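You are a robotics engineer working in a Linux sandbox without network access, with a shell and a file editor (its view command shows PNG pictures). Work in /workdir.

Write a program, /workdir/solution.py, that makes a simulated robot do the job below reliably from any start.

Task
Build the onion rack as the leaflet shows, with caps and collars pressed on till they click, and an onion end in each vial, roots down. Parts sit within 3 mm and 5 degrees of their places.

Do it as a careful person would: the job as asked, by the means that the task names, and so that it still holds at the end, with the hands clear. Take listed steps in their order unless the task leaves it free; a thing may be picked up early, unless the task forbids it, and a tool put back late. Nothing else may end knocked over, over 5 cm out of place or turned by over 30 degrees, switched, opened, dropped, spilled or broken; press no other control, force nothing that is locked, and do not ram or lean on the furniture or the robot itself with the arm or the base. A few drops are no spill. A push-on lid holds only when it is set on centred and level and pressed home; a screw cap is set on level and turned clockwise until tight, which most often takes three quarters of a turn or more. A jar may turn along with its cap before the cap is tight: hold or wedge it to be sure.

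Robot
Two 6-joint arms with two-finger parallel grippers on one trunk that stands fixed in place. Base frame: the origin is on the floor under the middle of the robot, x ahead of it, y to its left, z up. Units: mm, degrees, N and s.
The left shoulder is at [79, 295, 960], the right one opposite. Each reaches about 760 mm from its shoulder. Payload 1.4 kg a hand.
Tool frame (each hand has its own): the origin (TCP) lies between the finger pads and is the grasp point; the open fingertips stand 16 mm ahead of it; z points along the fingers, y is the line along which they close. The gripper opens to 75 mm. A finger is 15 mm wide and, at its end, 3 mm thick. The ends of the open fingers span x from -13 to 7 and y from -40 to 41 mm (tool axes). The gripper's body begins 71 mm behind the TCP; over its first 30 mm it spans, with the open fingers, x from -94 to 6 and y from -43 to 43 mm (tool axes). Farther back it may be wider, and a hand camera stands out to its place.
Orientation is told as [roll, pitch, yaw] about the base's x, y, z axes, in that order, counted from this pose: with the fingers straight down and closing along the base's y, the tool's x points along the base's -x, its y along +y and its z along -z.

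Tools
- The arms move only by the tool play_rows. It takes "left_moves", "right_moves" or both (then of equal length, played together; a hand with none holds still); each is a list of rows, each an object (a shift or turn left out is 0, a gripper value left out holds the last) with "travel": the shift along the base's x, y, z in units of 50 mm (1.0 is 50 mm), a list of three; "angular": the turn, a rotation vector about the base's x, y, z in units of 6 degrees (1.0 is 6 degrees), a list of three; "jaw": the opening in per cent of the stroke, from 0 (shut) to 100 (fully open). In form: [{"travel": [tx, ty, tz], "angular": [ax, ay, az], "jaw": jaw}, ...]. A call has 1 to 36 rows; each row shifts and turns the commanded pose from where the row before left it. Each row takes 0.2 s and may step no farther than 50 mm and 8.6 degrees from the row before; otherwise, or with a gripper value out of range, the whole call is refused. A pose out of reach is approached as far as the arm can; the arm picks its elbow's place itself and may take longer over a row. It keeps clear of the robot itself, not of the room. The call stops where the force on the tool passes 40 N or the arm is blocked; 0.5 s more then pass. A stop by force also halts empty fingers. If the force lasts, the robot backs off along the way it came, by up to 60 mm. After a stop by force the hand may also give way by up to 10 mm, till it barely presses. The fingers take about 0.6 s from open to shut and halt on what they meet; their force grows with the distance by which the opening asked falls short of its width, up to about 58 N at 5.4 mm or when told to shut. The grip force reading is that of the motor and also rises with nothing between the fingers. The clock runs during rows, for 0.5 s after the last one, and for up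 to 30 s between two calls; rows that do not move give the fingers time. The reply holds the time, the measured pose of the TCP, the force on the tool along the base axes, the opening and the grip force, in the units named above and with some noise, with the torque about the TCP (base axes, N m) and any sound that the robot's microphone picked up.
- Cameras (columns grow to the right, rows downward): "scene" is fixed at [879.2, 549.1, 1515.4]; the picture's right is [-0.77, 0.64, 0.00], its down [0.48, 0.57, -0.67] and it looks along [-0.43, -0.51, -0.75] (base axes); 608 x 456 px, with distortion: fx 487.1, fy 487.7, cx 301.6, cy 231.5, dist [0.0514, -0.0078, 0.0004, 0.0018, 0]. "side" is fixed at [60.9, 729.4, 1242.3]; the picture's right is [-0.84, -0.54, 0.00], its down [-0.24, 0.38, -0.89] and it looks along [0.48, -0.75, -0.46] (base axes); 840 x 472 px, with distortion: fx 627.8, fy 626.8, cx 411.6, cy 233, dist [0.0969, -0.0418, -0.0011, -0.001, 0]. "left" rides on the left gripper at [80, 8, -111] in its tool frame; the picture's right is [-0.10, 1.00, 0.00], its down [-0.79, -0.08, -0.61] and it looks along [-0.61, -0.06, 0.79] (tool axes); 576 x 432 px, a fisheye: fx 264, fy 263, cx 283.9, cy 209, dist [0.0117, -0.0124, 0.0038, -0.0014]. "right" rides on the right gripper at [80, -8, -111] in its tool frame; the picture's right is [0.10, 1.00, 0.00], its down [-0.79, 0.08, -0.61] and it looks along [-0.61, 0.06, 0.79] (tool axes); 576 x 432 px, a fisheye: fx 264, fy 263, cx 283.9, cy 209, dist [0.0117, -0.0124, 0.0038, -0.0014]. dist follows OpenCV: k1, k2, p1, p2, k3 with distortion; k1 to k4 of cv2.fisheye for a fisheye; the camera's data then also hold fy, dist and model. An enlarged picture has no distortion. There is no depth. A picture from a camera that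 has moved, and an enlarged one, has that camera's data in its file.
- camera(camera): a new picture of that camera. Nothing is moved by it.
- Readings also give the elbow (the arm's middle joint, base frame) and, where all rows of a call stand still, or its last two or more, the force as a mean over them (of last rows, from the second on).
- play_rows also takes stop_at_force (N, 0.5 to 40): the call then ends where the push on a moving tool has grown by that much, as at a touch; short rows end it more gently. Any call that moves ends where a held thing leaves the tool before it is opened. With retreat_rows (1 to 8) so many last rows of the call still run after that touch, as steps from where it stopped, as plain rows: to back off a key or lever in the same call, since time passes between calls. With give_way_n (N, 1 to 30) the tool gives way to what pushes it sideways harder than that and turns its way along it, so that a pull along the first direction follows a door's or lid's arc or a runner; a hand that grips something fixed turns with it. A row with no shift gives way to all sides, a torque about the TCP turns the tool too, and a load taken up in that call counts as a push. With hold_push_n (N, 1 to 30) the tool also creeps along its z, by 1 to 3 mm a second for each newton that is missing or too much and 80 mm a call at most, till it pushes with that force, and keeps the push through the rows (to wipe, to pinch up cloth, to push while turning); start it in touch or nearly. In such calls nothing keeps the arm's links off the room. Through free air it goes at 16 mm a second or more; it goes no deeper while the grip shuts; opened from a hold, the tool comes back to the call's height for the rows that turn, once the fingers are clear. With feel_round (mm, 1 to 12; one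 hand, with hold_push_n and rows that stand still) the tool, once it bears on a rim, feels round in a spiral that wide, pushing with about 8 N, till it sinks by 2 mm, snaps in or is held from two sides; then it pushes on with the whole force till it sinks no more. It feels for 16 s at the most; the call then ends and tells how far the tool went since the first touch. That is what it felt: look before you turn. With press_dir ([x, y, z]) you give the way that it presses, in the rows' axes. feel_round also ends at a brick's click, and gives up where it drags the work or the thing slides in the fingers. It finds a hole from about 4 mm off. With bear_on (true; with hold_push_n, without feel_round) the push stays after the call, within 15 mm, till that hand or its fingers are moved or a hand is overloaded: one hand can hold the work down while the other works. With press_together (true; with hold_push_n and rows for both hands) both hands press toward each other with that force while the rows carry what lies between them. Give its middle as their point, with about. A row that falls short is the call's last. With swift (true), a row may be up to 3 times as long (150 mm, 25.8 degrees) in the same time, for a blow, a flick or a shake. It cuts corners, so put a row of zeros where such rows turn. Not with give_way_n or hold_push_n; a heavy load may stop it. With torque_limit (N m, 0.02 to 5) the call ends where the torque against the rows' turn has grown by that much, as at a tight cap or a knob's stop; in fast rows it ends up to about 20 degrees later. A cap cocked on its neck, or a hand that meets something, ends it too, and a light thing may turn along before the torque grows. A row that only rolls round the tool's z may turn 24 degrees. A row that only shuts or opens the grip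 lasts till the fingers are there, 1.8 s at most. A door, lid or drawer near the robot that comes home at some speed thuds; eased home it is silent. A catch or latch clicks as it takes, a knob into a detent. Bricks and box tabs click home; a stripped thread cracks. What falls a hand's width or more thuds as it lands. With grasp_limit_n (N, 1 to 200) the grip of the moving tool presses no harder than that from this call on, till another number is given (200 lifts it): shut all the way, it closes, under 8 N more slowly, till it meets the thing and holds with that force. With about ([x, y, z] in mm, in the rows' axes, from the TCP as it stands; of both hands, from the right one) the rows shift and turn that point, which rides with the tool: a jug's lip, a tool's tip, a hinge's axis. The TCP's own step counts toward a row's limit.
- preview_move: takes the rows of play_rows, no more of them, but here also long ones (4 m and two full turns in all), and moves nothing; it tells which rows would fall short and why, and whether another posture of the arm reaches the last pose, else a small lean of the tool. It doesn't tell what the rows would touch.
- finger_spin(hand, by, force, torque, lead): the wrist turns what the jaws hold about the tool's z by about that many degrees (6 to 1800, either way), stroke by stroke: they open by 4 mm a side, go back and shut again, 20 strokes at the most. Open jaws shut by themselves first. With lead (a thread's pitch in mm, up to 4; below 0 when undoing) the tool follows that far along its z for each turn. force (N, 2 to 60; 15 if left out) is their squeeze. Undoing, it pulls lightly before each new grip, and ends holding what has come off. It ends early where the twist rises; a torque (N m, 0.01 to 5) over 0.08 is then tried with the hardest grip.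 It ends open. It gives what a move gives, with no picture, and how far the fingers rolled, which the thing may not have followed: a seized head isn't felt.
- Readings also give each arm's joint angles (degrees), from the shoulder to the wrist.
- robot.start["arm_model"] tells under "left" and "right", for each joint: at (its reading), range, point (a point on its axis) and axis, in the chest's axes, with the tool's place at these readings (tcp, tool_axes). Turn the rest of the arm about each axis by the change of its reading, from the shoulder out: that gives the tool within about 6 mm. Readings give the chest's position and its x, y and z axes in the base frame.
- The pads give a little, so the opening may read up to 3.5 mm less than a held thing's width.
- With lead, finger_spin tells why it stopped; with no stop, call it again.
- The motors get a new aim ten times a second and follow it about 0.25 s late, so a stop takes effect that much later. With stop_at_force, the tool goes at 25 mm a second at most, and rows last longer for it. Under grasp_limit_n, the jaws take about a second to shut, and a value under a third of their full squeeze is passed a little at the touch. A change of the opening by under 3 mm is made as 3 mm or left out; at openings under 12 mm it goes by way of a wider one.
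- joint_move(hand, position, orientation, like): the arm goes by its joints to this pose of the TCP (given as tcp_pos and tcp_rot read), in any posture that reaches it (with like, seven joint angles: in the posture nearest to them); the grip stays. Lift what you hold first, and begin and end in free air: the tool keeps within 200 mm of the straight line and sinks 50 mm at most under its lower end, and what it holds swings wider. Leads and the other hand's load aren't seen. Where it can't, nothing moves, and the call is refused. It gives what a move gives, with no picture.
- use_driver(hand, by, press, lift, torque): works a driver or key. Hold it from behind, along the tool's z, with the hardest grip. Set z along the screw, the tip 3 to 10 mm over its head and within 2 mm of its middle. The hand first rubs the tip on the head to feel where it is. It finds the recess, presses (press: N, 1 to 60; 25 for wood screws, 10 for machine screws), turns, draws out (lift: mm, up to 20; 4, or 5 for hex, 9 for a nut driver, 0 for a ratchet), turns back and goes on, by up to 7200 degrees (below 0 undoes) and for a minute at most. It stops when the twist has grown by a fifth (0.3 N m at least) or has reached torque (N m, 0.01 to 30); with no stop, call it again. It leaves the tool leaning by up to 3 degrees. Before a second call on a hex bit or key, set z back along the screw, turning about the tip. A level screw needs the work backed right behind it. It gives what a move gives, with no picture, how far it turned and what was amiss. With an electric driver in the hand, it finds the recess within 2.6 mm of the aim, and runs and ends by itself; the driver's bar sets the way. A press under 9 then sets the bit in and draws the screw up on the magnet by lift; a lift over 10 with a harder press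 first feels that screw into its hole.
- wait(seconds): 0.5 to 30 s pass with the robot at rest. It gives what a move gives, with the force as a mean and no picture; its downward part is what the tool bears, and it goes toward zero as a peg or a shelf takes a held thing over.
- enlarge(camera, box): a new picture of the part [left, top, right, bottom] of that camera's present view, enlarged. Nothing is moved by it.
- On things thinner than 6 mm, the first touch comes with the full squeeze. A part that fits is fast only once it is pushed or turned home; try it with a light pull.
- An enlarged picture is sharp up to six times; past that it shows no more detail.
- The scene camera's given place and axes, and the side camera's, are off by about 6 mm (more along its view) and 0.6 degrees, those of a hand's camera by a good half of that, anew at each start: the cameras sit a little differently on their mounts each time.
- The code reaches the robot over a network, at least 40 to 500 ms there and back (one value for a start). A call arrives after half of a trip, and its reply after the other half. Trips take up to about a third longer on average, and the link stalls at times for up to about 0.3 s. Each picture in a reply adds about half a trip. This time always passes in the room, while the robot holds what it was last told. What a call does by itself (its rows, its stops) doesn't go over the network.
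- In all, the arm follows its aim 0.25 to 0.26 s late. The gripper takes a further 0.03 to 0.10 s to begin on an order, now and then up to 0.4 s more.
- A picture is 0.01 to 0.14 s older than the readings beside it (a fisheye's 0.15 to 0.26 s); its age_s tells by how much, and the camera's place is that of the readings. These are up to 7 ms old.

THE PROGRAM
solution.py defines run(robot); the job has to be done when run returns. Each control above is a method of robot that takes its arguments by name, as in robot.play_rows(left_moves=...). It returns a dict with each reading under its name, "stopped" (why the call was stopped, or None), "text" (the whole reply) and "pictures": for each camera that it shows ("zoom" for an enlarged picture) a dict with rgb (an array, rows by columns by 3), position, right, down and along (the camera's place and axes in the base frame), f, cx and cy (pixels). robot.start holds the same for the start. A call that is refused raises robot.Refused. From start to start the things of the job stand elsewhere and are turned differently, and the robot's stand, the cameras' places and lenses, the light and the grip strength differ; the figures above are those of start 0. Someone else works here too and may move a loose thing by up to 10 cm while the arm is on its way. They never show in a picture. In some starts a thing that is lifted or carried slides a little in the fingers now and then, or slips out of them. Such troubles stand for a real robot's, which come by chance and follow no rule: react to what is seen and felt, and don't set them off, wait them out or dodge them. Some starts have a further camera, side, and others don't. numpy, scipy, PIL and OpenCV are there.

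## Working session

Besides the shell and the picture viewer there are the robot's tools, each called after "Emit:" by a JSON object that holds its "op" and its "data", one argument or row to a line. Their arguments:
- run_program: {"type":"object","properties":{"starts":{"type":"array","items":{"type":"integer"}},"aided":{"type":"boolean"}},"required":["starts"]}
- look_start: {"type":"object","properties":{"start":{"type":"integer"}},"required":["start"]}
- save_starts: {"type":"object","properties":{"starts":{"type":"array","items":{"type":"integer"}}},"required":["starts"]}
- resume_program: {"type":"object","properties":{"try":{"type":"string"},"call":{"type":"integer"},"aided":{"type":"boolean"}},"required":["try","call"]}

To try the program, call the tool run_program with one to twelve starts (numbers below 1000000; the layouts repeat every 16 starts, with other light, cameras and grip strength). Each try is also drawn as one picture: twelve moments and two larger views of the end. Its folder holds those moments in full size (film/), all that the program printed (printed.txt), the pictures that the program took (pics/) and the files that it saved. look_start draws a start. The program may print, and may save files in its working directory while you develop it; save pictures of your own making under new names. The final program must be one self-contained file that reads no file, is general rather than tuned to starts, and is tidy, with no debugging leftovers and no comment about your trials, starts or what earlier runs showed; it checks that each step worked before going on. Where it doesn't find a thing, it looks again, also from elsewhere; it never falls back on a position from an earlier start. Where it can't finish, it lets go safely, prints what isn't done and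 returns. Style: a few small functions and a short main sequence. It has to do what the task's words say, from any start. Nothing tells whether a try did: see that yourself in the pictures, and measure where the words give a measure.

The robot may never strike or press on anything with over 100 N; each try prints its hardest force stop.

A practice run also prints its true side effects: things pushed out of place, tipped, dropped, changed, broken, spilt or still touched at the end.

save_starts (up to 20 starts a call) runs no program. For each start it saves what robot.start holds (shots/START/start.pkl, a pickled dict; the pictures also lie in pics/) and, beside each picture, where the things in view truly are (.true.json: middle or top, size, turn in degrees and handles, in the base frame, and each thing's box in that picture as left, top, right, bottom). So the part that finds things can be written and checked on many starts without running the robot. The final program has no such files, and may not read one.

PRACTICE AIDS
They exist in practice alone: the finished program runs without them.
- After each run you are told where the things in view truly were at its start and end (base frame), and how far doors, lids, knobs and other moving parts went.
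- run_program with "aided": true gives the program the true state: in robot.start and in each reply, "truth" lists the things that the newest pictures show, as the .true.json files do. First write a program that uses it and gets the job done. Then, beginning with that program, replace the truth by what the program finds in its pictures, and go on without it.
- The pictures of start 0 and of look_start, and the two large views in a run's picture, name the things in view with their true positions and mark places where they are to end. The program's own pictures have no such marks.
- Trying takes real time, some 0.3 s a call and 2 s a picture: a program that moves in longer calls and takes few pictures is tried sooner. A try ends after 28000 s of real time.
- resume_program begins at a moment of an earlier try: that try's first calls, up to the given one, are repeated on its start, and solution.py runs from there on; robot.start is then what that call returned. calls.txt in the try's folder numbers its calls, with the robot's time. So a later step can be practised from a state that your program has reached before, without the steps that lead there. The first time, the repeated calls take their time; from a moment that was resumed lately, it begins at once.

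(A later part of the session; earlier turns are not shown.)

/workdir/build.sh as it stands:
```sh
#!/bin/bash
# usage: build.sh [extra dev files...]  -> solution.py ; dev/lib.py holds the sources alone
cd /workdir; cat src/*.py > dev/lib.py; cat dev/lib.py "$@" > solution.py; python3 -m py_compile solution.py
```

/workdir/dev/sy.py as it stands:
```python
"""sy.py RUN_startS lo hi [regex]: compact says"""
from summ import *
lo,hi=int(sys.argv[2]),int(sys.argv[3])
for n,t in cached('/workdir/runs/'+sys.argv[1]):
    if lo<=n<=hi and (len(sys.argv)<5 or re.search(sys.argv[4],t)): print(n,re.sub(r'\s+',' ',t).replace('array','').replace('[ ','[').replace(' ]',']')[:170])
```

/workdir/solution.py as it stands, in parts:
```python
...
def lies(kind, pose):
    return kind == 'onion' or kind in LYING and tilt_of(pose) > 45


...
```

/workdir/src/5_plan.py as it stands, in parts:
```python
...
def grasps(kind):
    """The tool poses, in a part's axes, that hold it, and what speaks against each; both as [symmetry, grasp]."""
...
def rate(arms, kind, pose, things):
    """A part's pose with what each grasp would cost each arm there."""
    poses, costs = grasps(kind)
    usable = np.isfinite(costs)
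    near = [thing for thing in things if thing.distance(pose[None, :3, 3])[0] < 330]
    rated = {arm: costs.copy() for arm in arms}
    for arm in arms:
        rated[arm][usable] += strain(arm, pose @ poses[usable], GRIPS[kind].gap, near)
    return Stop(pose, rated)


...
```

Emit:
{"op": "run_program", "data": {
  "starts": [130,131,132,133,135,141,142,160],
  "aided": true
}}

```text
start 130: the program ran to its end; ended at 1100 s after 437 calls; force stops 0; side effects: none; picture: runs/033_start130/film.png
truly, at the start (base frame, mm): slate base middle [457.0, -144.0, 754.0], turned 85.0 degrees; square post middle [415.0, 172.0, 780.0], turned -16.0 degrees; square post middle [657.0, 204.0, 780.0], turned 155.0 degrees; vial rail middle [574.0, -146.0, 758.0], turned -96.0 degrees; growing vial middle [377.0, 249.0, 784.0], turned 163.0 degrees; green onion end middle [554.0, -363.0, 759.0], turned -75.0 degrees; growing vial middle [486.0, 166.0, 784.0], turned -72.0 degrees; green onion end middle [564.0, -402.0, 759.0], turned -75.0 degrees; growing vial middle [525.0, 242.0, 784.0], turned -104.0 degrees; green onion end middle [574.0, -440.0, 759.0], turned -75.0 degrees; growing vial middle [399.0, 74.0, 784.0], turned -79.0 degrees; green onion end middle [584.0, -479.0, 759.0], turned -75.0 degrees; post cap middle [660.0, 130.0, 749.0], turned 124.0 degrees; post cap middle [556.0, 65.0, 749.0], turned -47.0 degrees; vial collar middle [335.0, -198.0, 749.0], turned -135.0 degrees; vial collar middle [308.0, -380.0, 749.0], turned 105.0 degrees
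truly, at the end (base frame, mm): slate base middle [457.0, -144.0, 754.0], turned 85.0 degrees; square post middle [450.0, 177.0, 753.0], turned 129.0 degrees; square post middle [469.0, -13.0, 794.0], turned -5.0 degrees; vial rail middle [574.0, -146.0, 758.0], turned -96.0 degrees; growing vial middle [377.0, 249.0, 784.0], turned 163.0 degrees; green onion end middle [554.0, -363.0, 759.0], turned -75.0 degrees; growing vial middle [494.0, 162.0, 784.0], turned -73.0 degrees; green onion end middle [564.0, -402.0, 759.0], turned -75.0 degrees; growing vial middle [525.0, 242.0, 784.0], turned -104.0 degrees; green onion end middle [574.0, -440.0, 759.0], turned -75.0 degrees; growing vial middle [399.0, 74.0, 784.0], turned -79.0 degrees; green onion end middle [584.0, -479.0, 759.0], turned -75.0 degrees; post cap middle [660.0, 130.0, 749.0], turned 124.0 degrees; post cap middle [556.0, 65.0, 749.0], turned -47.0 degrees; vial collar middle [335.0, -198.0, 749.0], turned -135.0 degrees; vial collar middle [308.0, -380.0, 749.0], turned 105.0 degrees
Looking again: the post was dropped on purpose.
Looking again: the post was dropped on purpose.
Looking again: the rack is not where it was seen.
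Looking again: no hand can take the next post to its place.
Looking again: no hand can take the next post to its place.
Looking again: no hand can take the next post to its place.
Looking again: no hand can take the next post to its place.
Looking again: no hand can take the next post to its place.
Looking again: no hand can take the next post to its place.
Looking again: no hand can take the next post to its place.
Looking again: no hand can take the next post to its place.
Not done, because not every post could be put in. Still to be put in: 1 x post, 1 x rail, 2 x cap, 4 x vial, 4 x collar, 4 x onion.

start 131: the program ran to its end; ended at 727 s after 341 calls; force stops 0; side effects: none; picture: runs/033_start131/film.png
truly, at the start (base frame, mm): slate base middle [483.0, -128.0, 754.0], turned -92.0 degrees; square post middle [401.0, -80.0, 780.0], turned 170.0 degrees; square post middle [650.0, 217.0, 780.0], turned 99.0 degrees; vial rail middle [611.0, -86.0, 758.0], turned 94.0 degrees; growing vial middle [351.0, 276.0, 784.0], turned -133.0 degrees; green onion end middle [588.0, -384.0, 759.0], turned -91.0 degrees; growing vial middle [355.0, 56.0, 784.0], turned -64.0 degrees; green onion end middle [587.0, -424.0, 759.0], turned -91.0 degrees; growing vial middle [390.0, 163.0, 784.0], turned 159.0 degrees; green onion end middle [586.0, -464.0, 759.0], turned -91.0 degrees; growing vial middle [452.0, 159.0, 784.0], turned 176.0 degrees; green onion end middle [585.0, -504.0, 759.0], turned -91.0 degrees; post cap middle [523.0, 117.0, 749.0], turned 87.0 degrees; post cap middle [707.0, 156.0, 749.0], turned 95.0 degrees; vial collar middle [474.0, -534.0, 749.0], turned -103.0 degrees; vial collar middle [461.0, -407.0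, 749.0], turned -41.0 degrees
truly, at the end (base frame, mm): slate base middle [483.0, -128.0, 754.0], turned -92.0 degrees; square post middle [479.0, -260.0, 794.0], turned 177.0 degrees; square post middle [488.0, 5.0, 794.0], turned -2.0 degrees; vial rail middle [611.0, -86.0, 758.0], turned 94.0 degrees; growing vial middle [351.0, 276.0, 784.0], turned -133.0 degrees; green onion end middle [588.0, -384.0, 759.0], turned -91.0 degrees; growing vial middle [355.0, 56.0, 784.0], turned -64.0 degrees; green onion end middle [587.0, -424.0, 759.0], turned -91.0 degrees; growing vial middle [390.0, 163.0, 784.0], turned 159.0 degrees; green onion end middle [586.0, -464.0, 759.0], turned -91.0 degrees; growing vial middle [452.0, 159.0, 784.0], turned 176.0 degrees; green onion end middle [585.0, -504.0, 759.0], turned -91.0 degrees; post cap middle [523.0, 117.0, 749.0], turned 87.0 degrees; post cap middle [707.0, 156.0, 749.0], turned 95.0 degrees; vial collar middle [474.0, -534.0, 749.0], turned -103.0 degrees; vial collar middle [461.0, -407.0, 749.0], turned -41.0 degrees
Looking again: the post was dropped on purpose.
Looking again: the post was dropped on purpose.
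Looking again: the rack is not where it was seen.
Looking again: the rack is not where it was seen.
The rack is built.

start 132: the program ran to its end; ended at 393 s after 201 calls; force stops 0; side effects: none; picture: runs/033_start132/film.png
truly, at the start (base frame, mm): slate base middle [420.0, -120.0, 754.0], turned -88.0 degrees; square post middle [480.0, 180.0, 780.0], turned -178.0 degrees; square post middle [465.0, 245.0, 780.0], turned 133.0 degrees; vial rail middle [567.0, -196.0, 758.0], turned -80.0 degrees; growing vial middle [281.0, 253.0, 784.0], turned -83.0 degrees; green onion end middle [498.0, -406.0, 759.0], turned -82.0 degrees; growing vial middle [327.0, 195.0, 784.0], turned -31.0 degrees; green onion end middle [503.0, -446.0, 759.0], turned -82.0 degrees; growing vial middle [400.0, 199.0, 784.0], turned -60.0 degrees; green onion end middle [508.0, -486.0, 759.0], turned -82.0 degrees; growing vial middle [531.0, 29.0, 784.0], turned -163.0 degrees; green onion end middle [514.0, -525.0, 759.0], turned -82.0 degrees; post cap middle [501.0, 113.0, 749.0], turned 58.0 degrees; post cap middle [569.0, 177.0, 749.0], turned -16.0 degrees; vial collar middle [305.0, -256.0, 749.0], turned 63.0 degrees; vial collar middle [292.0, -347.0, 749.0], turned 12.0 degrees
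truly, at the end (base frame, mm): slate base middle [420.0, -120.0, 754.0], turned -88.0 degrees; square post middle [425.0, -252.0, 794.0], turned 92.0 degrees; square post middle [416.0, 12.0, 794.0], turned 2.0 degrees; vial rail middle [567.0, -196.0, 758.0], turned -80.0 degrees; growing vial middle [281.0, 253.0, 784.0], turned -83.0 degrees; green onion end middle [498.0, -406.0, 759.0], turned -82.0 degrees; growing vial middle [327.0, 195.0, 784.0], turned -31.0 degrees; green onion end middle [503.0, -446.0, 759.0], turned -82.0 degrees; growing vial middle [400.0, 199.0, 784.0], turned -60.0 degrees; green onion end middle [508.0, -486.0, 759.0], turned -82.0 degrees; growing vial middle [531.0, 29.0, 784.0], turned -163.0 degrees; green onion end middle [514.0, -525.0, 759.0], turned -82.0 degrees; post cap middle [501.0, 113.0, 749.0], turned 58.0 degrees; post cap middle [579.0, 153.0, 749.0], turned -19.0 degrees; vial collar middle [305.0, -256.0, 749.0], turned 63.0 degrees; vial collar middle [292.0, -347.0, 749.0], turned 12.0 degrees
Looking again: the post was dropped on purpose.
Looking again: the post was dropped on purpose.
The rack is built.

start 133: the program ran to its end; ended at 819 s after 417 calls; force stops 0; side effects: on post0 on the floor; picture: runs/033_start133/film.png
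truly, at the start (base frame, mm): slate base middle [553.0, -55.0, 754.0], turned -96.0 degrees; square post middle [365.0, 12.0, 780.0], turned -158.0 degrees; square post middle [401.0, 169.0, 780.0], turned -149.0 degrees; vial rail middle [669.0, -17.0, 758.0], turned -86.0 degrees; growing vial middle [433.0, 358.0, 784.0], turned -54.0 degrees; green onion end middle [588.0, -259.0, 759.0], turned -90.0 degrees; growing vial middle [457.0, 268.0, 784.0], turned -100.0 degrees; green onion end middle [588.0, -299.0, 759.0], turned -90.0 degrees; growing vial middle [530.0, 283.0, 784.0], turned -86.0 degrees; green onion end middle [588.0, -339.0, 759.0], turned -90.0 degrees; growing vial middle [624.0, 252.0, 784.0], turned 49.0 degrees; green onion end middle [588.0, -379.0, 759.0], turned -90.0 degrees; post cap middle [550.0, 173.0, 749.0], turned -147.0 degrees; post cap middle [616.0, 178.0, 749.0], turned -44.0 degrees; vial collar middle [443.0, -176.0, 749.0], turned -137.0 degrees; vial collar middle [629.0, -486.0, 749.0], turned -112.0 degrees
truly, at the end (base frame, mm): slate base middle [553.0, -55.0, 754.0], turned -96.0 degrees; square post middle [365.0, -42.0, 13.0], turned 13.0 degrees; square post middle [567.0, 77.0, 794.0], turned -95.0 degrees; vial rail middle [669.0, -17.0, 758.0], turned -86.0 degrees; growing vial middle [433.0, 358.0, 784.0], turned -54.0 degrees; green onion end middle [588.0, -259.0, 759.0], turned -90.0 degrees; growing vial middle [457.0, 268.0, 784.0], turned -100.0 degrees; green onion end middle [588.0, -299.0, 759.0], turned -90.0 degrees; growing vial middle [530.0, 283.0, 784.0], turned -86.0 degrees; green onion end middle [588.0, -339.0, 759.0], turned -90.0 degrees; growing vial middle [624.0, 252.0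, 784.0], turned 49.0 degrees; green onion end middle [588.0, -379.0, 759.0], turned -90.0 degrees; post cap middle [550.0, 173.0, 749.0], turned -147.0 degrees; post cap middle [616.0, 178.0, 749.0], turned -44.0 degrees; vial collar middle [443.0, -176.0, 749.0], turned -137.0 degrees; vial collar middle [629.0, -486.0, 749.0], turned -112.0 degrees
Looking again: the post was dropped on purpose.
Looking again: the post was dropped on purpose.
Looking again: no loose post is to be seen.
Looking again: no loose post is to be seen.
Looking again: no loose post is to be seen.
Looking again: no loose post is to be seen.
Looking again: no loose post is to be seen.
Looking again: no loose post is to be seen.
Looking again: no loose post is to be seen.
Looking again: no loose post is to be seen.
Looking again: no loose post is to be seen.
Not done, because not every post could be put in. Still to be put in: 1 x post, 1 x rail, 2 x cap, 4 x vial, 4 x collar, 4 x onion.

start 135: the program ran to its end; ended at 861 s after 434 calls; force stops 0; side effects: on post0 on the floor; picture: runs/033_start135/film.png
truly, at the start (base frame, mm): slate base middle [459.0, 18.0, 754.0], turned -100.0 degrees; square post middle [303.0, 427.0, 780.0], turned 153.0 degrees; square post middle [408.0, 215.0, 780.0], turned -46.0 degrees; vial rail middle [589.0, 2.0, 758.0], turned -83.0 degrees; growing vial middle [350.0, 266.0, 784.0], turned -59.0 degrees; green onion end middle [538.0, -208.0, 759.0], turned -90.0 degrees; growing vial middle [427.0, 294.0, 784.0], turned -64.0 degrees; green onion end middle [538.0, -248.0, 759.0], turned -90.0 degrees; growing vial middle [489.0, 414.0, 784.0], turned -113.0 degrees; green onion end middle [538.0, -288.0, 759.0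], turned -90.0 degrees; growing vial middle [636.0, 208.0, 784.0], turned 46.0 degrees; green onion end middle [538.0, -328.0, 759.0], turned -90.0 degrees; post cap middle [554.0, 214.0, 749.0], turned 92.0 degrees; post cap middle [705.0, 283.0, 749.0], turned 160.0 degrees; vial collar middle [387.0, -403.0, 749.0], turned -17.0 degrees; vial collar middle [366.0, -263.0, 749.0], turned -101.0 degrees
truly, at the end (base frame, mm): slate base middle [459.0, 18.0, 754.0], turned -100.0 degrees; square post middle [-57.0, 839.0, 13.0], turned 103.0 degrees; square post middle [436.0, -112.0, 794.0], turned -100.0 degrees; vial rail middle [589.0, 2.0, 758.0], turned -83.0 degrees; growing vial middle [350.0, 266.0, 784.0], turned -59.0 degrees; green onion end middle [538.0, -208.0, 759.0], turned -90.0 degrees; growing vial middle [424.0, 294.0, 784.0], turned -64.0 degrees; green onion end middle [538.0, -248.0, 759.0], turned -90.0 degrees; growing vial middle [489.0, 414.0, 784.0], turned -113.0 degrees; green onion end middle [538.0, -288.0, 759.0], turned -90.0 degrees; growing vial middle [636.0, 208.0, 784.0], turned 46.0 degrees; green onion end middle [538.0, -328.0, 759.0], turned -90.0 degrees; post cap middle [554.0, 214.0, 749.0], turned 92.0 degrees; post cap middle [705.0, 283.0, 749.0], turned 160.0 degrees; vial collar middle [387.0, -403.0, 749.0], turned -17.0 degrees; vial collar middle [366.0, -263.0, 749.0], turned -101.0 degrees
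Looking again: the post was dropped on purpose.
Looking again: the post was dropped on purpose.
Looking again: the post is not where it was seen.
Looking again: the post is not where it was seen.
Looking again: the fingers did not close properly on the post.
Looking again: the fingers did not close properly on the post.
Looking again: the post is not where it was seen.
Looking again: no loose post is to be seen.
Looking again: no loose post is to be seen.
Looking again: no loose post is to be seen.
Looking again: no loose post is to be seen.
Not done, because not every post could be put in. Still to be put in: 1 x post, 1 x rail, 2 x cap, 4 x vial, 4 x collar, 4 x onion.

start 141: the program ran to its end; ended at 463 s after 224 calls; force stops 0; side effects: none; picture: runs/033_start141/film.png
truly, at the start (base frame, mm): slate base middle [513.0, -101.0, 754.0], turned 78.0 degrees; square post middle [570.0, 195.0, 780.0], turned -35.0 degrees; square post middle [674.0, 234.0, 780.0], turned 151.0 degrees; vial rail middle [671.0, -71.0, 758.0], turned -90.0 degrees; growing vial middle [395.0, 319.0, 784.0], turned -87.0 degrees; green onion end middle [552.0, -335.0, 759.0], turned -96.0 degrees; growing vial middle [497.0, 116.0, 784.0], turned -60.0 degrees; green onion end middle [548.0, -375.0, 759.0], turned -96.0 degrees; growing vial middle [481.0, 268.0, 784.0], turned -176.0 degrees; green onion end middle [544.0, -414.0, 759.0], turned -96.0 degrees; growing vial middle [500.0, 208.0, 784.0], turned 67.0 degrees; green onion end middle [539.0, -454.0, 759.0], turned -96.0 degrees; post cap middle [650.0, 168.0, 749.0], turned -51.0 degrees; post cap middle [634.0, 115.0, 749.0], turned 92.0 degrees; vial collar middle [426.0, -461.0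, 749.0], turned -14.0 degrees; vial collar middle [392.0, -235.0, 749.0], turned 102.0 degrees
truly, at the end (base frame, mm): slate base middle [513.0, -101.0, 754.0], turned 78.0 degrees; square post middle [485.0, -230.0, 794.0], turned -102.0 degrees; square post middle [542.0, 29.0, 794.0], turned 78.0 degrees; vial rail middle [671.0, -71.0, 758.0], turned -90.0 degrees; growing vial middle [395.0, 319.0, 784.0], turned -87.0 degrees; green onion end middle [552.0, -335.0, 759.0], turned -96.0 degrees; growing vial middle [497.0, 116.0, 784.0], turned -60.0 degrees; green onion end middle [548.0, -375.0, 759.0], turned -96.0 degrees; growing vial middle [481.0, 268.0, 784.0], turned -176.0 degrees; green onion end middle [544.0, -414.0, 759.0], turned -96.0 degrees; growing vial middle [500.0, 208.0, 784.0], turned 67.0 degrees; green onion end middle [539.0, -454.0, 759.0], turned -96.0 degrees; post cap middle [650.0, 168.0, 749.0], turned -51.0 degrees; post cap middle [634.0, 115.0, 749.0], turned 92.0 degrees; vial collar middle [426.0, -461.0, 749.0], turned -14.0 degrees; vial collar middle [392.0, -235.0, 749.0], turned 102.0 degrees
Looking again: the post was dropped on purpose.
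Looking again: the post was dropped on purpose.
The rack is built.

start 142: the program ran to its end; ended at 499 s after 226 calls; force stops 0; side effects: none; picture: runs/033_start142/film.png
truly, at the start (base frame, mm): slate base middle [462.0, -95.0, 754.0], turned 95.0 degrees; square post middle [527.0, 219.0, 780.0], turned -2.0 degrees; square post middle [368.0, 40.0, 780.0], turned 171.0 degrees; vial rail middle [638.0, -103.0, 758.0], turned -89.0 degrees; growing vial middle [356.0, 309.0, 784.0], turned 100.0 degrees; green onion end middle [524.0, -336.0, 759.0], turned -124.0 degrees; growing vial middle [335.0, 125.0, 784.0], turned -64.0 degrees; green onion end middle [502.0, -370.0, 759.0], turned -124.0 degrees; growing vial middle [385.0, 247.0, 784.0], turned -82.0 degrees; green onion end middle [479.0, -403.0, 759.0], turned -124.0 degrees; growing vial middle [497.0, 124.0, 784.0], turned -168.0 degrees; green onion end middle [457.0, -436.0, 759.0], turned -124.0 degrees; post cap middle [544.0, 115.0, 749.0], turned 90.0 degrees; post cap middle [635.0, 148.0, 749.0], turned 133.0 degrees; vial collar middle [349.0, -241.0, 749.0], turned 19.0 degrees; vial collar middle [325.0, -486.0, 749.0], turned 158.0 degrees
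truly, at the end (base frame, mm): slate base middle [462.0, -95.0, 754.0], turned 95.0 degrees; square post middle [475.0, -226.0, 794.0], turned -175.0 degrees; square post middle [450.0, 36.0, 794.0], turned -85.0 degrees; vial rail middle [638.0, -103.0, 758.0], turned -89.0 degrees; growing vial middle [356.0, 309.0, 784.0], turned 100.0 degrees; green onion end middle [524.0, -336.0, 759.0], turned -124.0 degrees; growing vial middle [335.0, 125.0, 784.0], turned -63.0 degrees; green onion end middle [502.0, -370.0, 759.0], turned -124.0 degrees; growing vial middle [385.0, 247.0, 784.0], turned -82.0 degrees; green onion end middle [479.0, -403.0, 759.0], turned -124.0 degrees; growing vial middle [497.0, 124.0, 784.0], turned -168.0 degrees; green onion end middle [457.0, -436.0, 759.0], turned -124.0 degrees; post cap middle [544.0, 115.0, 749.0], turned 90.0 degrees; post cap middle [635.0, 148.0, 749.0], turned 133.0 degrees; vial collar middle [349.0, -241.0, 749.0], turned 19.0 degrees; vial collar middle [325.0, -486.0, 749.0], turned 158.0 degrees
Looking again: the post was dropped on purpose.
Looking again: the post was dropped on purpose.
The rack is built.

start 160: the program ran to its end; ended at 437 s after 209 calls; force stops 0; side effects: none; picture: runs/033_start160/film.png
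truly, at the start (base frame, mm): slate base middle [530.0, -42.0, 754.0], turned -85.0 degrees; square post middle [412.0, 254.0, 780.0], turned -178.0 degrees; square post middle [413.0, -72.0, 780.0], turned -63.0 degrees; vial rail middle [686.0, 41.0, 758.0], turned -96.0 degrees; growing vial middle [402.0, 308.0, 784.0], turned -152.0 degrees; green onion end middle [566.0, -310.0, 759.0], turned -66.0 degrees; growing vial middle [415.0, 102.0, 784.0], turned -112.0 degrees; green onion end middle [583.0, -347.0, 759.0], turned -66.0 degrees; growing vial middle [594.0, 347.0, 784.0], turned -93.0 degrees; green onion end middle [600.0, -383.0, 759.0], turned -66.0 degrees; growing vial middle [523.0, 196.0, 784.0], turned 36.0 degrees; green onion end middle [616.0, -420.0, 759.0], turned -66.0 degrees; post cap middle [508.0, 300.0, 749.0], turned -124.0 degrees; post cap middle [772.0, 239.0, 749.0], turned -21.0 degrees; vial collar middle [419.0, -3.0, 749.0], turned -123.0 degrees; vial collar middle [429.0, -215.0, 749.0], turned -176.0 degrees
truly, at the end (base frame, mm): slate base middle [530.0, -42.0, 754.0], turned -85.0 degrees; square post middle [519.0, 89.0, 794.0], turned 95.0 degrees; square post middle [541.0, -173.0, 794.0], turned -175.0 degrees; vial rail middle [686.0, 41.0, 758.0], turned -96.0 degrees; growing vial middle [400.0, 307.0, 784.0], turned -150.0 degrees; green onion end middle [566.0, -310.0, 759.0], turned -66.0 degrees; growing vial middle [415.0, 102.0, 784.0], turned -112.0 degrees; green onion end middle [583.0, -347.0, 759.0], turned -66.0 degrees; growing vial middle [594.0, 347.0, 784.0], turned -93.0 degrees; green onion end middle [600.0, -383.0, 759.0], turned -66.0 degrees; growing vial middle [523.0, 196.0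, 784.0], turned 36.0 degrees; green onion end middle [616.0, -420.0, 759.0], turned -66.0 degrees; post cap middle [508.0, 300.0, 749.0], turned -124.0 degrees; post cap middle [772.0, 239.0, 749.0], turned -21.0 degrees; vial collar middle [419.0, -3.0, 749.0], turned -123.0 degrees; vial collar middle [429.0, -215.0, 749.0], turned -176.0 degrees
Looking again: the post was dropped on purpose.
Looking again: the post was dropped on purpose.
The rack is built.
```

```bash
cd /workdir/dev; export OMP_NUM_THREADS=1 OPENBLAS_NUM_THREADS=1; python sy.py 033_start130 120 260 'PLAN|picked|TROUBLE|sight|enter|CHECK' | cut -c1-150; echo; python sy.py 033_start131 120 400 'PLAN|TROUBLE|sight|CHECK'| cut -c1-150; for s in 132 141 142 160; do python sy.py 033_start$s 100 400 'PLAN|enter|CHECK'| cut -c1-100; done
```

```text
143 PLAN post left final [614 204 752] -> [470 -11 754] cost 11.9 pitch 51>-39 hold [-4.4 0. 54.4] t=298 cpu 0
152  picked: moved [-2. 1.8 0.] share 0.88 gap 25.1 load [-0.7 0. 0.9] true (([3.3, -2.8, -0.5]), 89)
154 TROUBLE the rack is not where it was seen
154  sight load 0.79 [0.1 -0.1 -0.5 -0.4 0.7 0.2] rack 0.00 [0. 0. 0.] tilt 8 true (([3.8, 2.1, -2.6]), 7)
204 PLAN post right final [357 -55 752] -> [470 -11 754] cost 7.3 pitch -21>69 hold [-6.5 0. 51.5] t=462 cpu 0
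213  picked: moved [3.1 1.5 1.8] share 0.80 gap 25.3 load [-0. 0. -0.6] true (([0.2, -0.8, -2.6]), 90)
216  sight load 0.84 [0.3 0.8 1.9 -0.4 -1.1 0.8] rack 0.84 [0.2 0. -1.8] tilt 9 true (([-0.4, 0.2, -1.]), 10)
218  sight load 0.84 [0. 0.1 -0.1 -0.4 -0. -0.1] rack 0.84 [1.6 -0. 0.1] tilt 8 true (([1.2, -0.5, -0.6]), 8)
221  enter True h 1.1 [-1.3 1. 1. -0.1 0.3 0.5] F [-3.4, -3.2, 6.0] gap 25.1 clicks 0 true (([1.5, -0.5, -0.]), 1)
226  CHECK post 0.86 [0.3 -0.2 0.2 0.2 0.4 0.1] true (([0.5, -0.5, 0.]), 0) calls 1 ok
226 TROUBLE no hand can take the next post to its place
256 TROUBLE no hand can take the next post to its place

127 TROUBLE the post was dropped on purpose
156 PLAN post left final [645 250 752] -> [491 3 754] cost 10.9 pitch -30>60 hold [-6.1 0. 52.5] t=298 cpu 0
168  sight load 0.74 [-0.2 -1. -2. 0.3 2.3 -0.7] rack 0.85 [-1.3 2.1 1.1] tilt 7 true (([-1.9, -0.3, -1.7]), 8)
170  sight load 0.79 [1.7 -0. -0.5 0.2 3.1 0.1] rack 0.80 [0.2 -0.1 0.3] tilt 6 true (([-2.9, 0.8, -1.4]), 9)
178  CHECK post 0.80 [0.3 0.4 0.2 0.2 0.7 -0.] true (([0.4, 1.1, -0.]), 0) calls 1 ok
178 PLAN post left relay [382 0 752] -> [405 -92 755] cost 2.5 pitch 9>9 hold [-6.9 0. 50.1] t=372 cpu 3
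194 PLAN post right final [370 -72 752] -> [484 -259 754] cost 9.5 pitch 51>-39 hold [-4.4 0. 54.4] t=328 cpu 0
205 TROUBLE the rack is not where it was seen
205  sight load 0.77 [-0.4 0.4 -0.5 0.3 0.4 -0.7] rack 0.00 [-0. 0. 0.] tilt 8 true (([-0.8, 1.4, -2.2]), 8)
244 PLAN post right final [375 -65 752] -> [484 -260 754] cost 9.3 pitch 51>-39 hold [-4.4 0. 54.4] t=524 cpu 0
254  sight load 0.55 [3.6 0.8 2. -1.1 3.8 -0.1] rack 0.58 [0.9 -3.2 0.1] tilt 6 true (([-0.2, -15.4, -3.7]), 20)
256  sight load 0.68 [3.6 1.3 -0.9 0.6 1.7 -1.8] rack 0.67 [0.3 1.2 1.] tilt 6 true (([1.6, -14.6, -6.8]), 17)
263  sight load 0.59 [-0.1 1.6 -0.8 -0.8 -0.4 -1.8] rack 0.72 [0.1 0.4 1.2] tilt 8 true (([1.9, -14.2, -6.7]), 15)
265  sight load 0.58 [-0.2 -0.4 -2.4 -0.6 -1.1 1.1] rack 0.65 [-0.2 0.9 -2.3] tilt 10 true (([2.1, -14.6, -9.2]), 16)
272  sight load 0.62 [-3. -0.3 11.4 0.8 2.6 0.4] rack 0.84 [0.6 -0.7 1.1] tilt 7 true (([0.8, -13.6, 1.6]), 17)
274  sight load 0.60 [1.2 -0.6 -3.7 0.5 -0.6 0.] rack 0.57 [-1.6 1. -2.7] tilt 9 true (([-0.9, -12.5, -5.3]), 15)
281 TROUBLE the rack is not where it was seen
281  sight load 0.56 [-2.6 0.1 5.2 0. 0.4 0.2] rack 0.00 [0. 0. 0.] tilt 8 true (([-1.7, -12.9, 2.9]), 25)
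319 PLAN post right final [375 -65 752] -> [484 -260 754] cost 10.9 pitch 33>-57 hold [-5.9 0. 52.8] t=679 cpu 0
330  sight load 0.83 [-2.3 0.1 1.4 0.8 -0.4 -0.3] rack 0.95 [2.9 0. 2.1] tilt 8 true (([1.4, 0. , 1.1]), 8)
332  sight load 0.83 [-0. 0.1 0. 0.1 -0. -0.1] rack 0.94 [-0.1 0.1 -0.4] tilt 8 true (([0.4, -0.6, 0.8]), 8)
340  CHECK post 0.85 [-0.4 -0.6 1.3 0.1 0.9 -0.2] true (([0.6, -0.1, 0.]), 0) calls 1 ok
103 PLAN post left final [463 243 779] -> [413 10 754] cost 0.7 pitch 12>12 hold [-1.5 0. 55.8] t=16
143 PLAN post left final [464 244 779] -> [413 10 754] cost 1.0 pitch 12>12 hold [-1.5 0. 55.8] t=24
159  enter True h 0.3 [0.5 -0.6 0.3 0. -0.1 -0.5] F [-0.6, 1.5, 2.6] gap 25.1 clicks 0 true (([-0.4,
164  CHECK post 0.82 [0.5 1. 1.8 0.4 -0.2 -0.2] true (([0.6, 0.1, 0.]), 0) calls 1 ok
164 PLAN post left relay [556 197 752] -> [300 95 755] cost 2.8 pitch 12>12 hold [-6.8 0. 47.5] t=31
180 PLAN post left final [300 55 752] -> [421 -254 754] cost 7.5 pitch -30>60 hold [-6.1 0. 52.5] t=
195  enter True h 0.2 [0.7 -0.1 0. 0.4 -0.7 -0.2] F [-0.3, 0.3, 3.6] gap 25.1 clicks 0 true (([-0.6,
200  CHECK post 0.85 [0.3 0.3 0.4 0.2 0. -0.2] true (([0.4, -0.1, -0.]), 0) calls 1 ok
103 PLAN post left final [673 232 779] -> [540 25 754] cost 1.6 pitch 39>39 hold [-4.4 0. 54.4] t=16
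144 PLAN post left relay [664 294 752] -> [390 -155 755] cost 4.1 pitch 33>33 hold [-5.9 0. 52.8] t=
161 PLAN post right final [390 -115 752] -> [540 26 754] cost 7.3 pitch -21>69 hold [-6.5 0. 51.5] t
178  enter True h -0.1 [0.5 1.1 -0.3 0.5 0.3 0.2] F [-3.3, -3.6, 2.7] gap 25.1 clicks 0 true (([0.6,
183  CHECK post 0.86 [0.7 -0. 0.2 0.1 0.8 -0.5] true (([1.6, 0.9, -0.]), 0) calls 1 ok
183 PLAN post left relay [607 245 752] -> [405 170 755] cost 6.8 pitch 21>21 hold [-11.2 0. 44.7] t=
201 PLAN post left final [405 130 752] -> [481 -235 754] cost 7.1 pitch -21>69 hold [-6.5 0. 51.5] t
217  enter True h 0.0 [-1.8 -1. -0.1 0. 0.5 -0.5] F [-2.5, 7.2, 3.9] gap 25.1 clicks 0 true (([0.4, 
222  CHECK post 0.85 [-0.6 -0.2 0.2 0.1 0.5 -0.2] true (([-0.6, 0.1, 0.]), 0) calls 1 ok
115 PLAN post left final [531 218 779] -> [454 35 754] cost 0.4 pitch 15>15 hold [-1.8 0. 55.8] t=18
156 PLAN post left final [368 -3 752] -> [453 37 754] cost 7.8 pitch -18>72 hold [-6.7 0. 51.2] t=31
173  enter False h 14.8 [5.6 -2. 14.3 -0.5 -1.9 0.9] F [-4.3, 4.1, 8.4] gap 25.1 clicks 0 true (([5.
182  enter True h 1.4 [-1.8 -1.3 1.3 0.1 0.3 -0.2] F [-1.8, 3.4, 4.9] gap 25.1 clicks 0 true (([-0.5
187  CHECK post 0.90 [0.1 -0.4 0.5 0.3 -0.5 -0.2] true (([-0.5, -0.5, -0.]), 0) calls 1 ok
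187 PLAN post left relay [488 199 752] -> [377 -90 755] cost 2.7 pitch 15>15 hold [-6.8 0. 50.8] t=4
203 PLAN post right final [357 -55 752] -> [478 -222 754] cost 10.0 pitch -33>57 hold [-5.9 0. 52.8]
220  enter True h 1.0 [0.2 0.7 0.9 0.2 0.3 0.3] F [-0.4, -1.2, 4.5] gap 25.1 clicks 0 true (([0.5, 0
225  CHECK post 0.74 [0.5 0.1 0.4 -0.4 0.3 -0.] true (([1.5, 0.5, 0.]), 0) calls 1 ok
115 PLAN post left final [412 254 779] -> [519 90 754] cost 1.9 pitch 15>15 hold [0. 1.8 55.8] t=173
156 PLAN post right final [369 -22 752] -> [543 -172 754] cost 8.2 pitch -21>69 hold [-6.5 0. 51.5] 
173  enter True h -0.1 [0.7 0.9 -0.2 0.5 0.2 -0.] F [-2.7, -2.7, 1.3] gap 25.2 clicks 0 true (([-0.5
178  CHECK post 0.88 [0.2 0. 0.4 -0.4 0.4 -0.3] true (([-0.5, 0.5, 0.]), 0) calls 1 ok
178 PLAN post left final [433 292 752] -> [516 90 754] cost 60.0 pitch -15>75 hold [-7.7 0. 73.1] t=
194  enter False h 13.2 [3.5 -2.3 12.9 -0.3 -1.2 0.3] F [-4.9, 3.4, 5.9] gap 10.4 clicks 0 true (([4
203  enter True h 0.3 [-1.7 -0.1 0.1 0.2 0.7 -0.4] F [-2.2, 2.1, 3.1] gap 10.4 clicks 0 true (([-0.5
208  CHECK post 0.71 [0.1 -0.1 -0.4 -0.1 0.9 -0.8] true (([0.5, -0.5, 0.]), 0) calls 1 ok
```

```bash
cd /workdir/dev; export OMP_NUM_THREADS=1 OPENBLAS_NUM_THREADS=1; python t_plan.py > /tmp/plan_a.txt; cd ..; python - <<'E'
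def sub(p,a,b):
    s=open(p).read(); assert s.count(a)==1,(p,a); open(p,'w').write(s.replace(a,b))
sub('src/5_plan.py','''    """A part's pose with what each grasp would cost each arm there."""
    poses, costs = grasps(kind)
''','''    """A part's pose with what each grasp would cost each arm there. A hand that leans back does not see the foot of
    an upright part."""
    poses, costs = grasps(kind)
    costs = costs + 30 * (poses[..., 2, 0] > 0.3) * (not lies(kind, pose))
''')
E
./build.sh; awk 'length>120' solution.py; cd dev; python t_plan.py > /tmp/plan_b.txt; diff <(sed 's/ [0-9.]*s$//' /tmp/plan_a.txt) <(sed 's/ [0-9.]*s$//' /tmp/plan_b.txt) | cut -c1-420; cp -r ../src ../old/src_k
```

```text
Still running in the background as job /tmp/bash_jobs.1000/c33621b6e4d7 (pid 13506).
```

```bash
cat /tmp/bash_jobs.1000/c33621b6e4d7/stdout | cut -c1-330; cd /workdir; grep -c "_dbg" solution.py
```

```text
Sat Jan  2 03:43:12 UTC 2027
0
```

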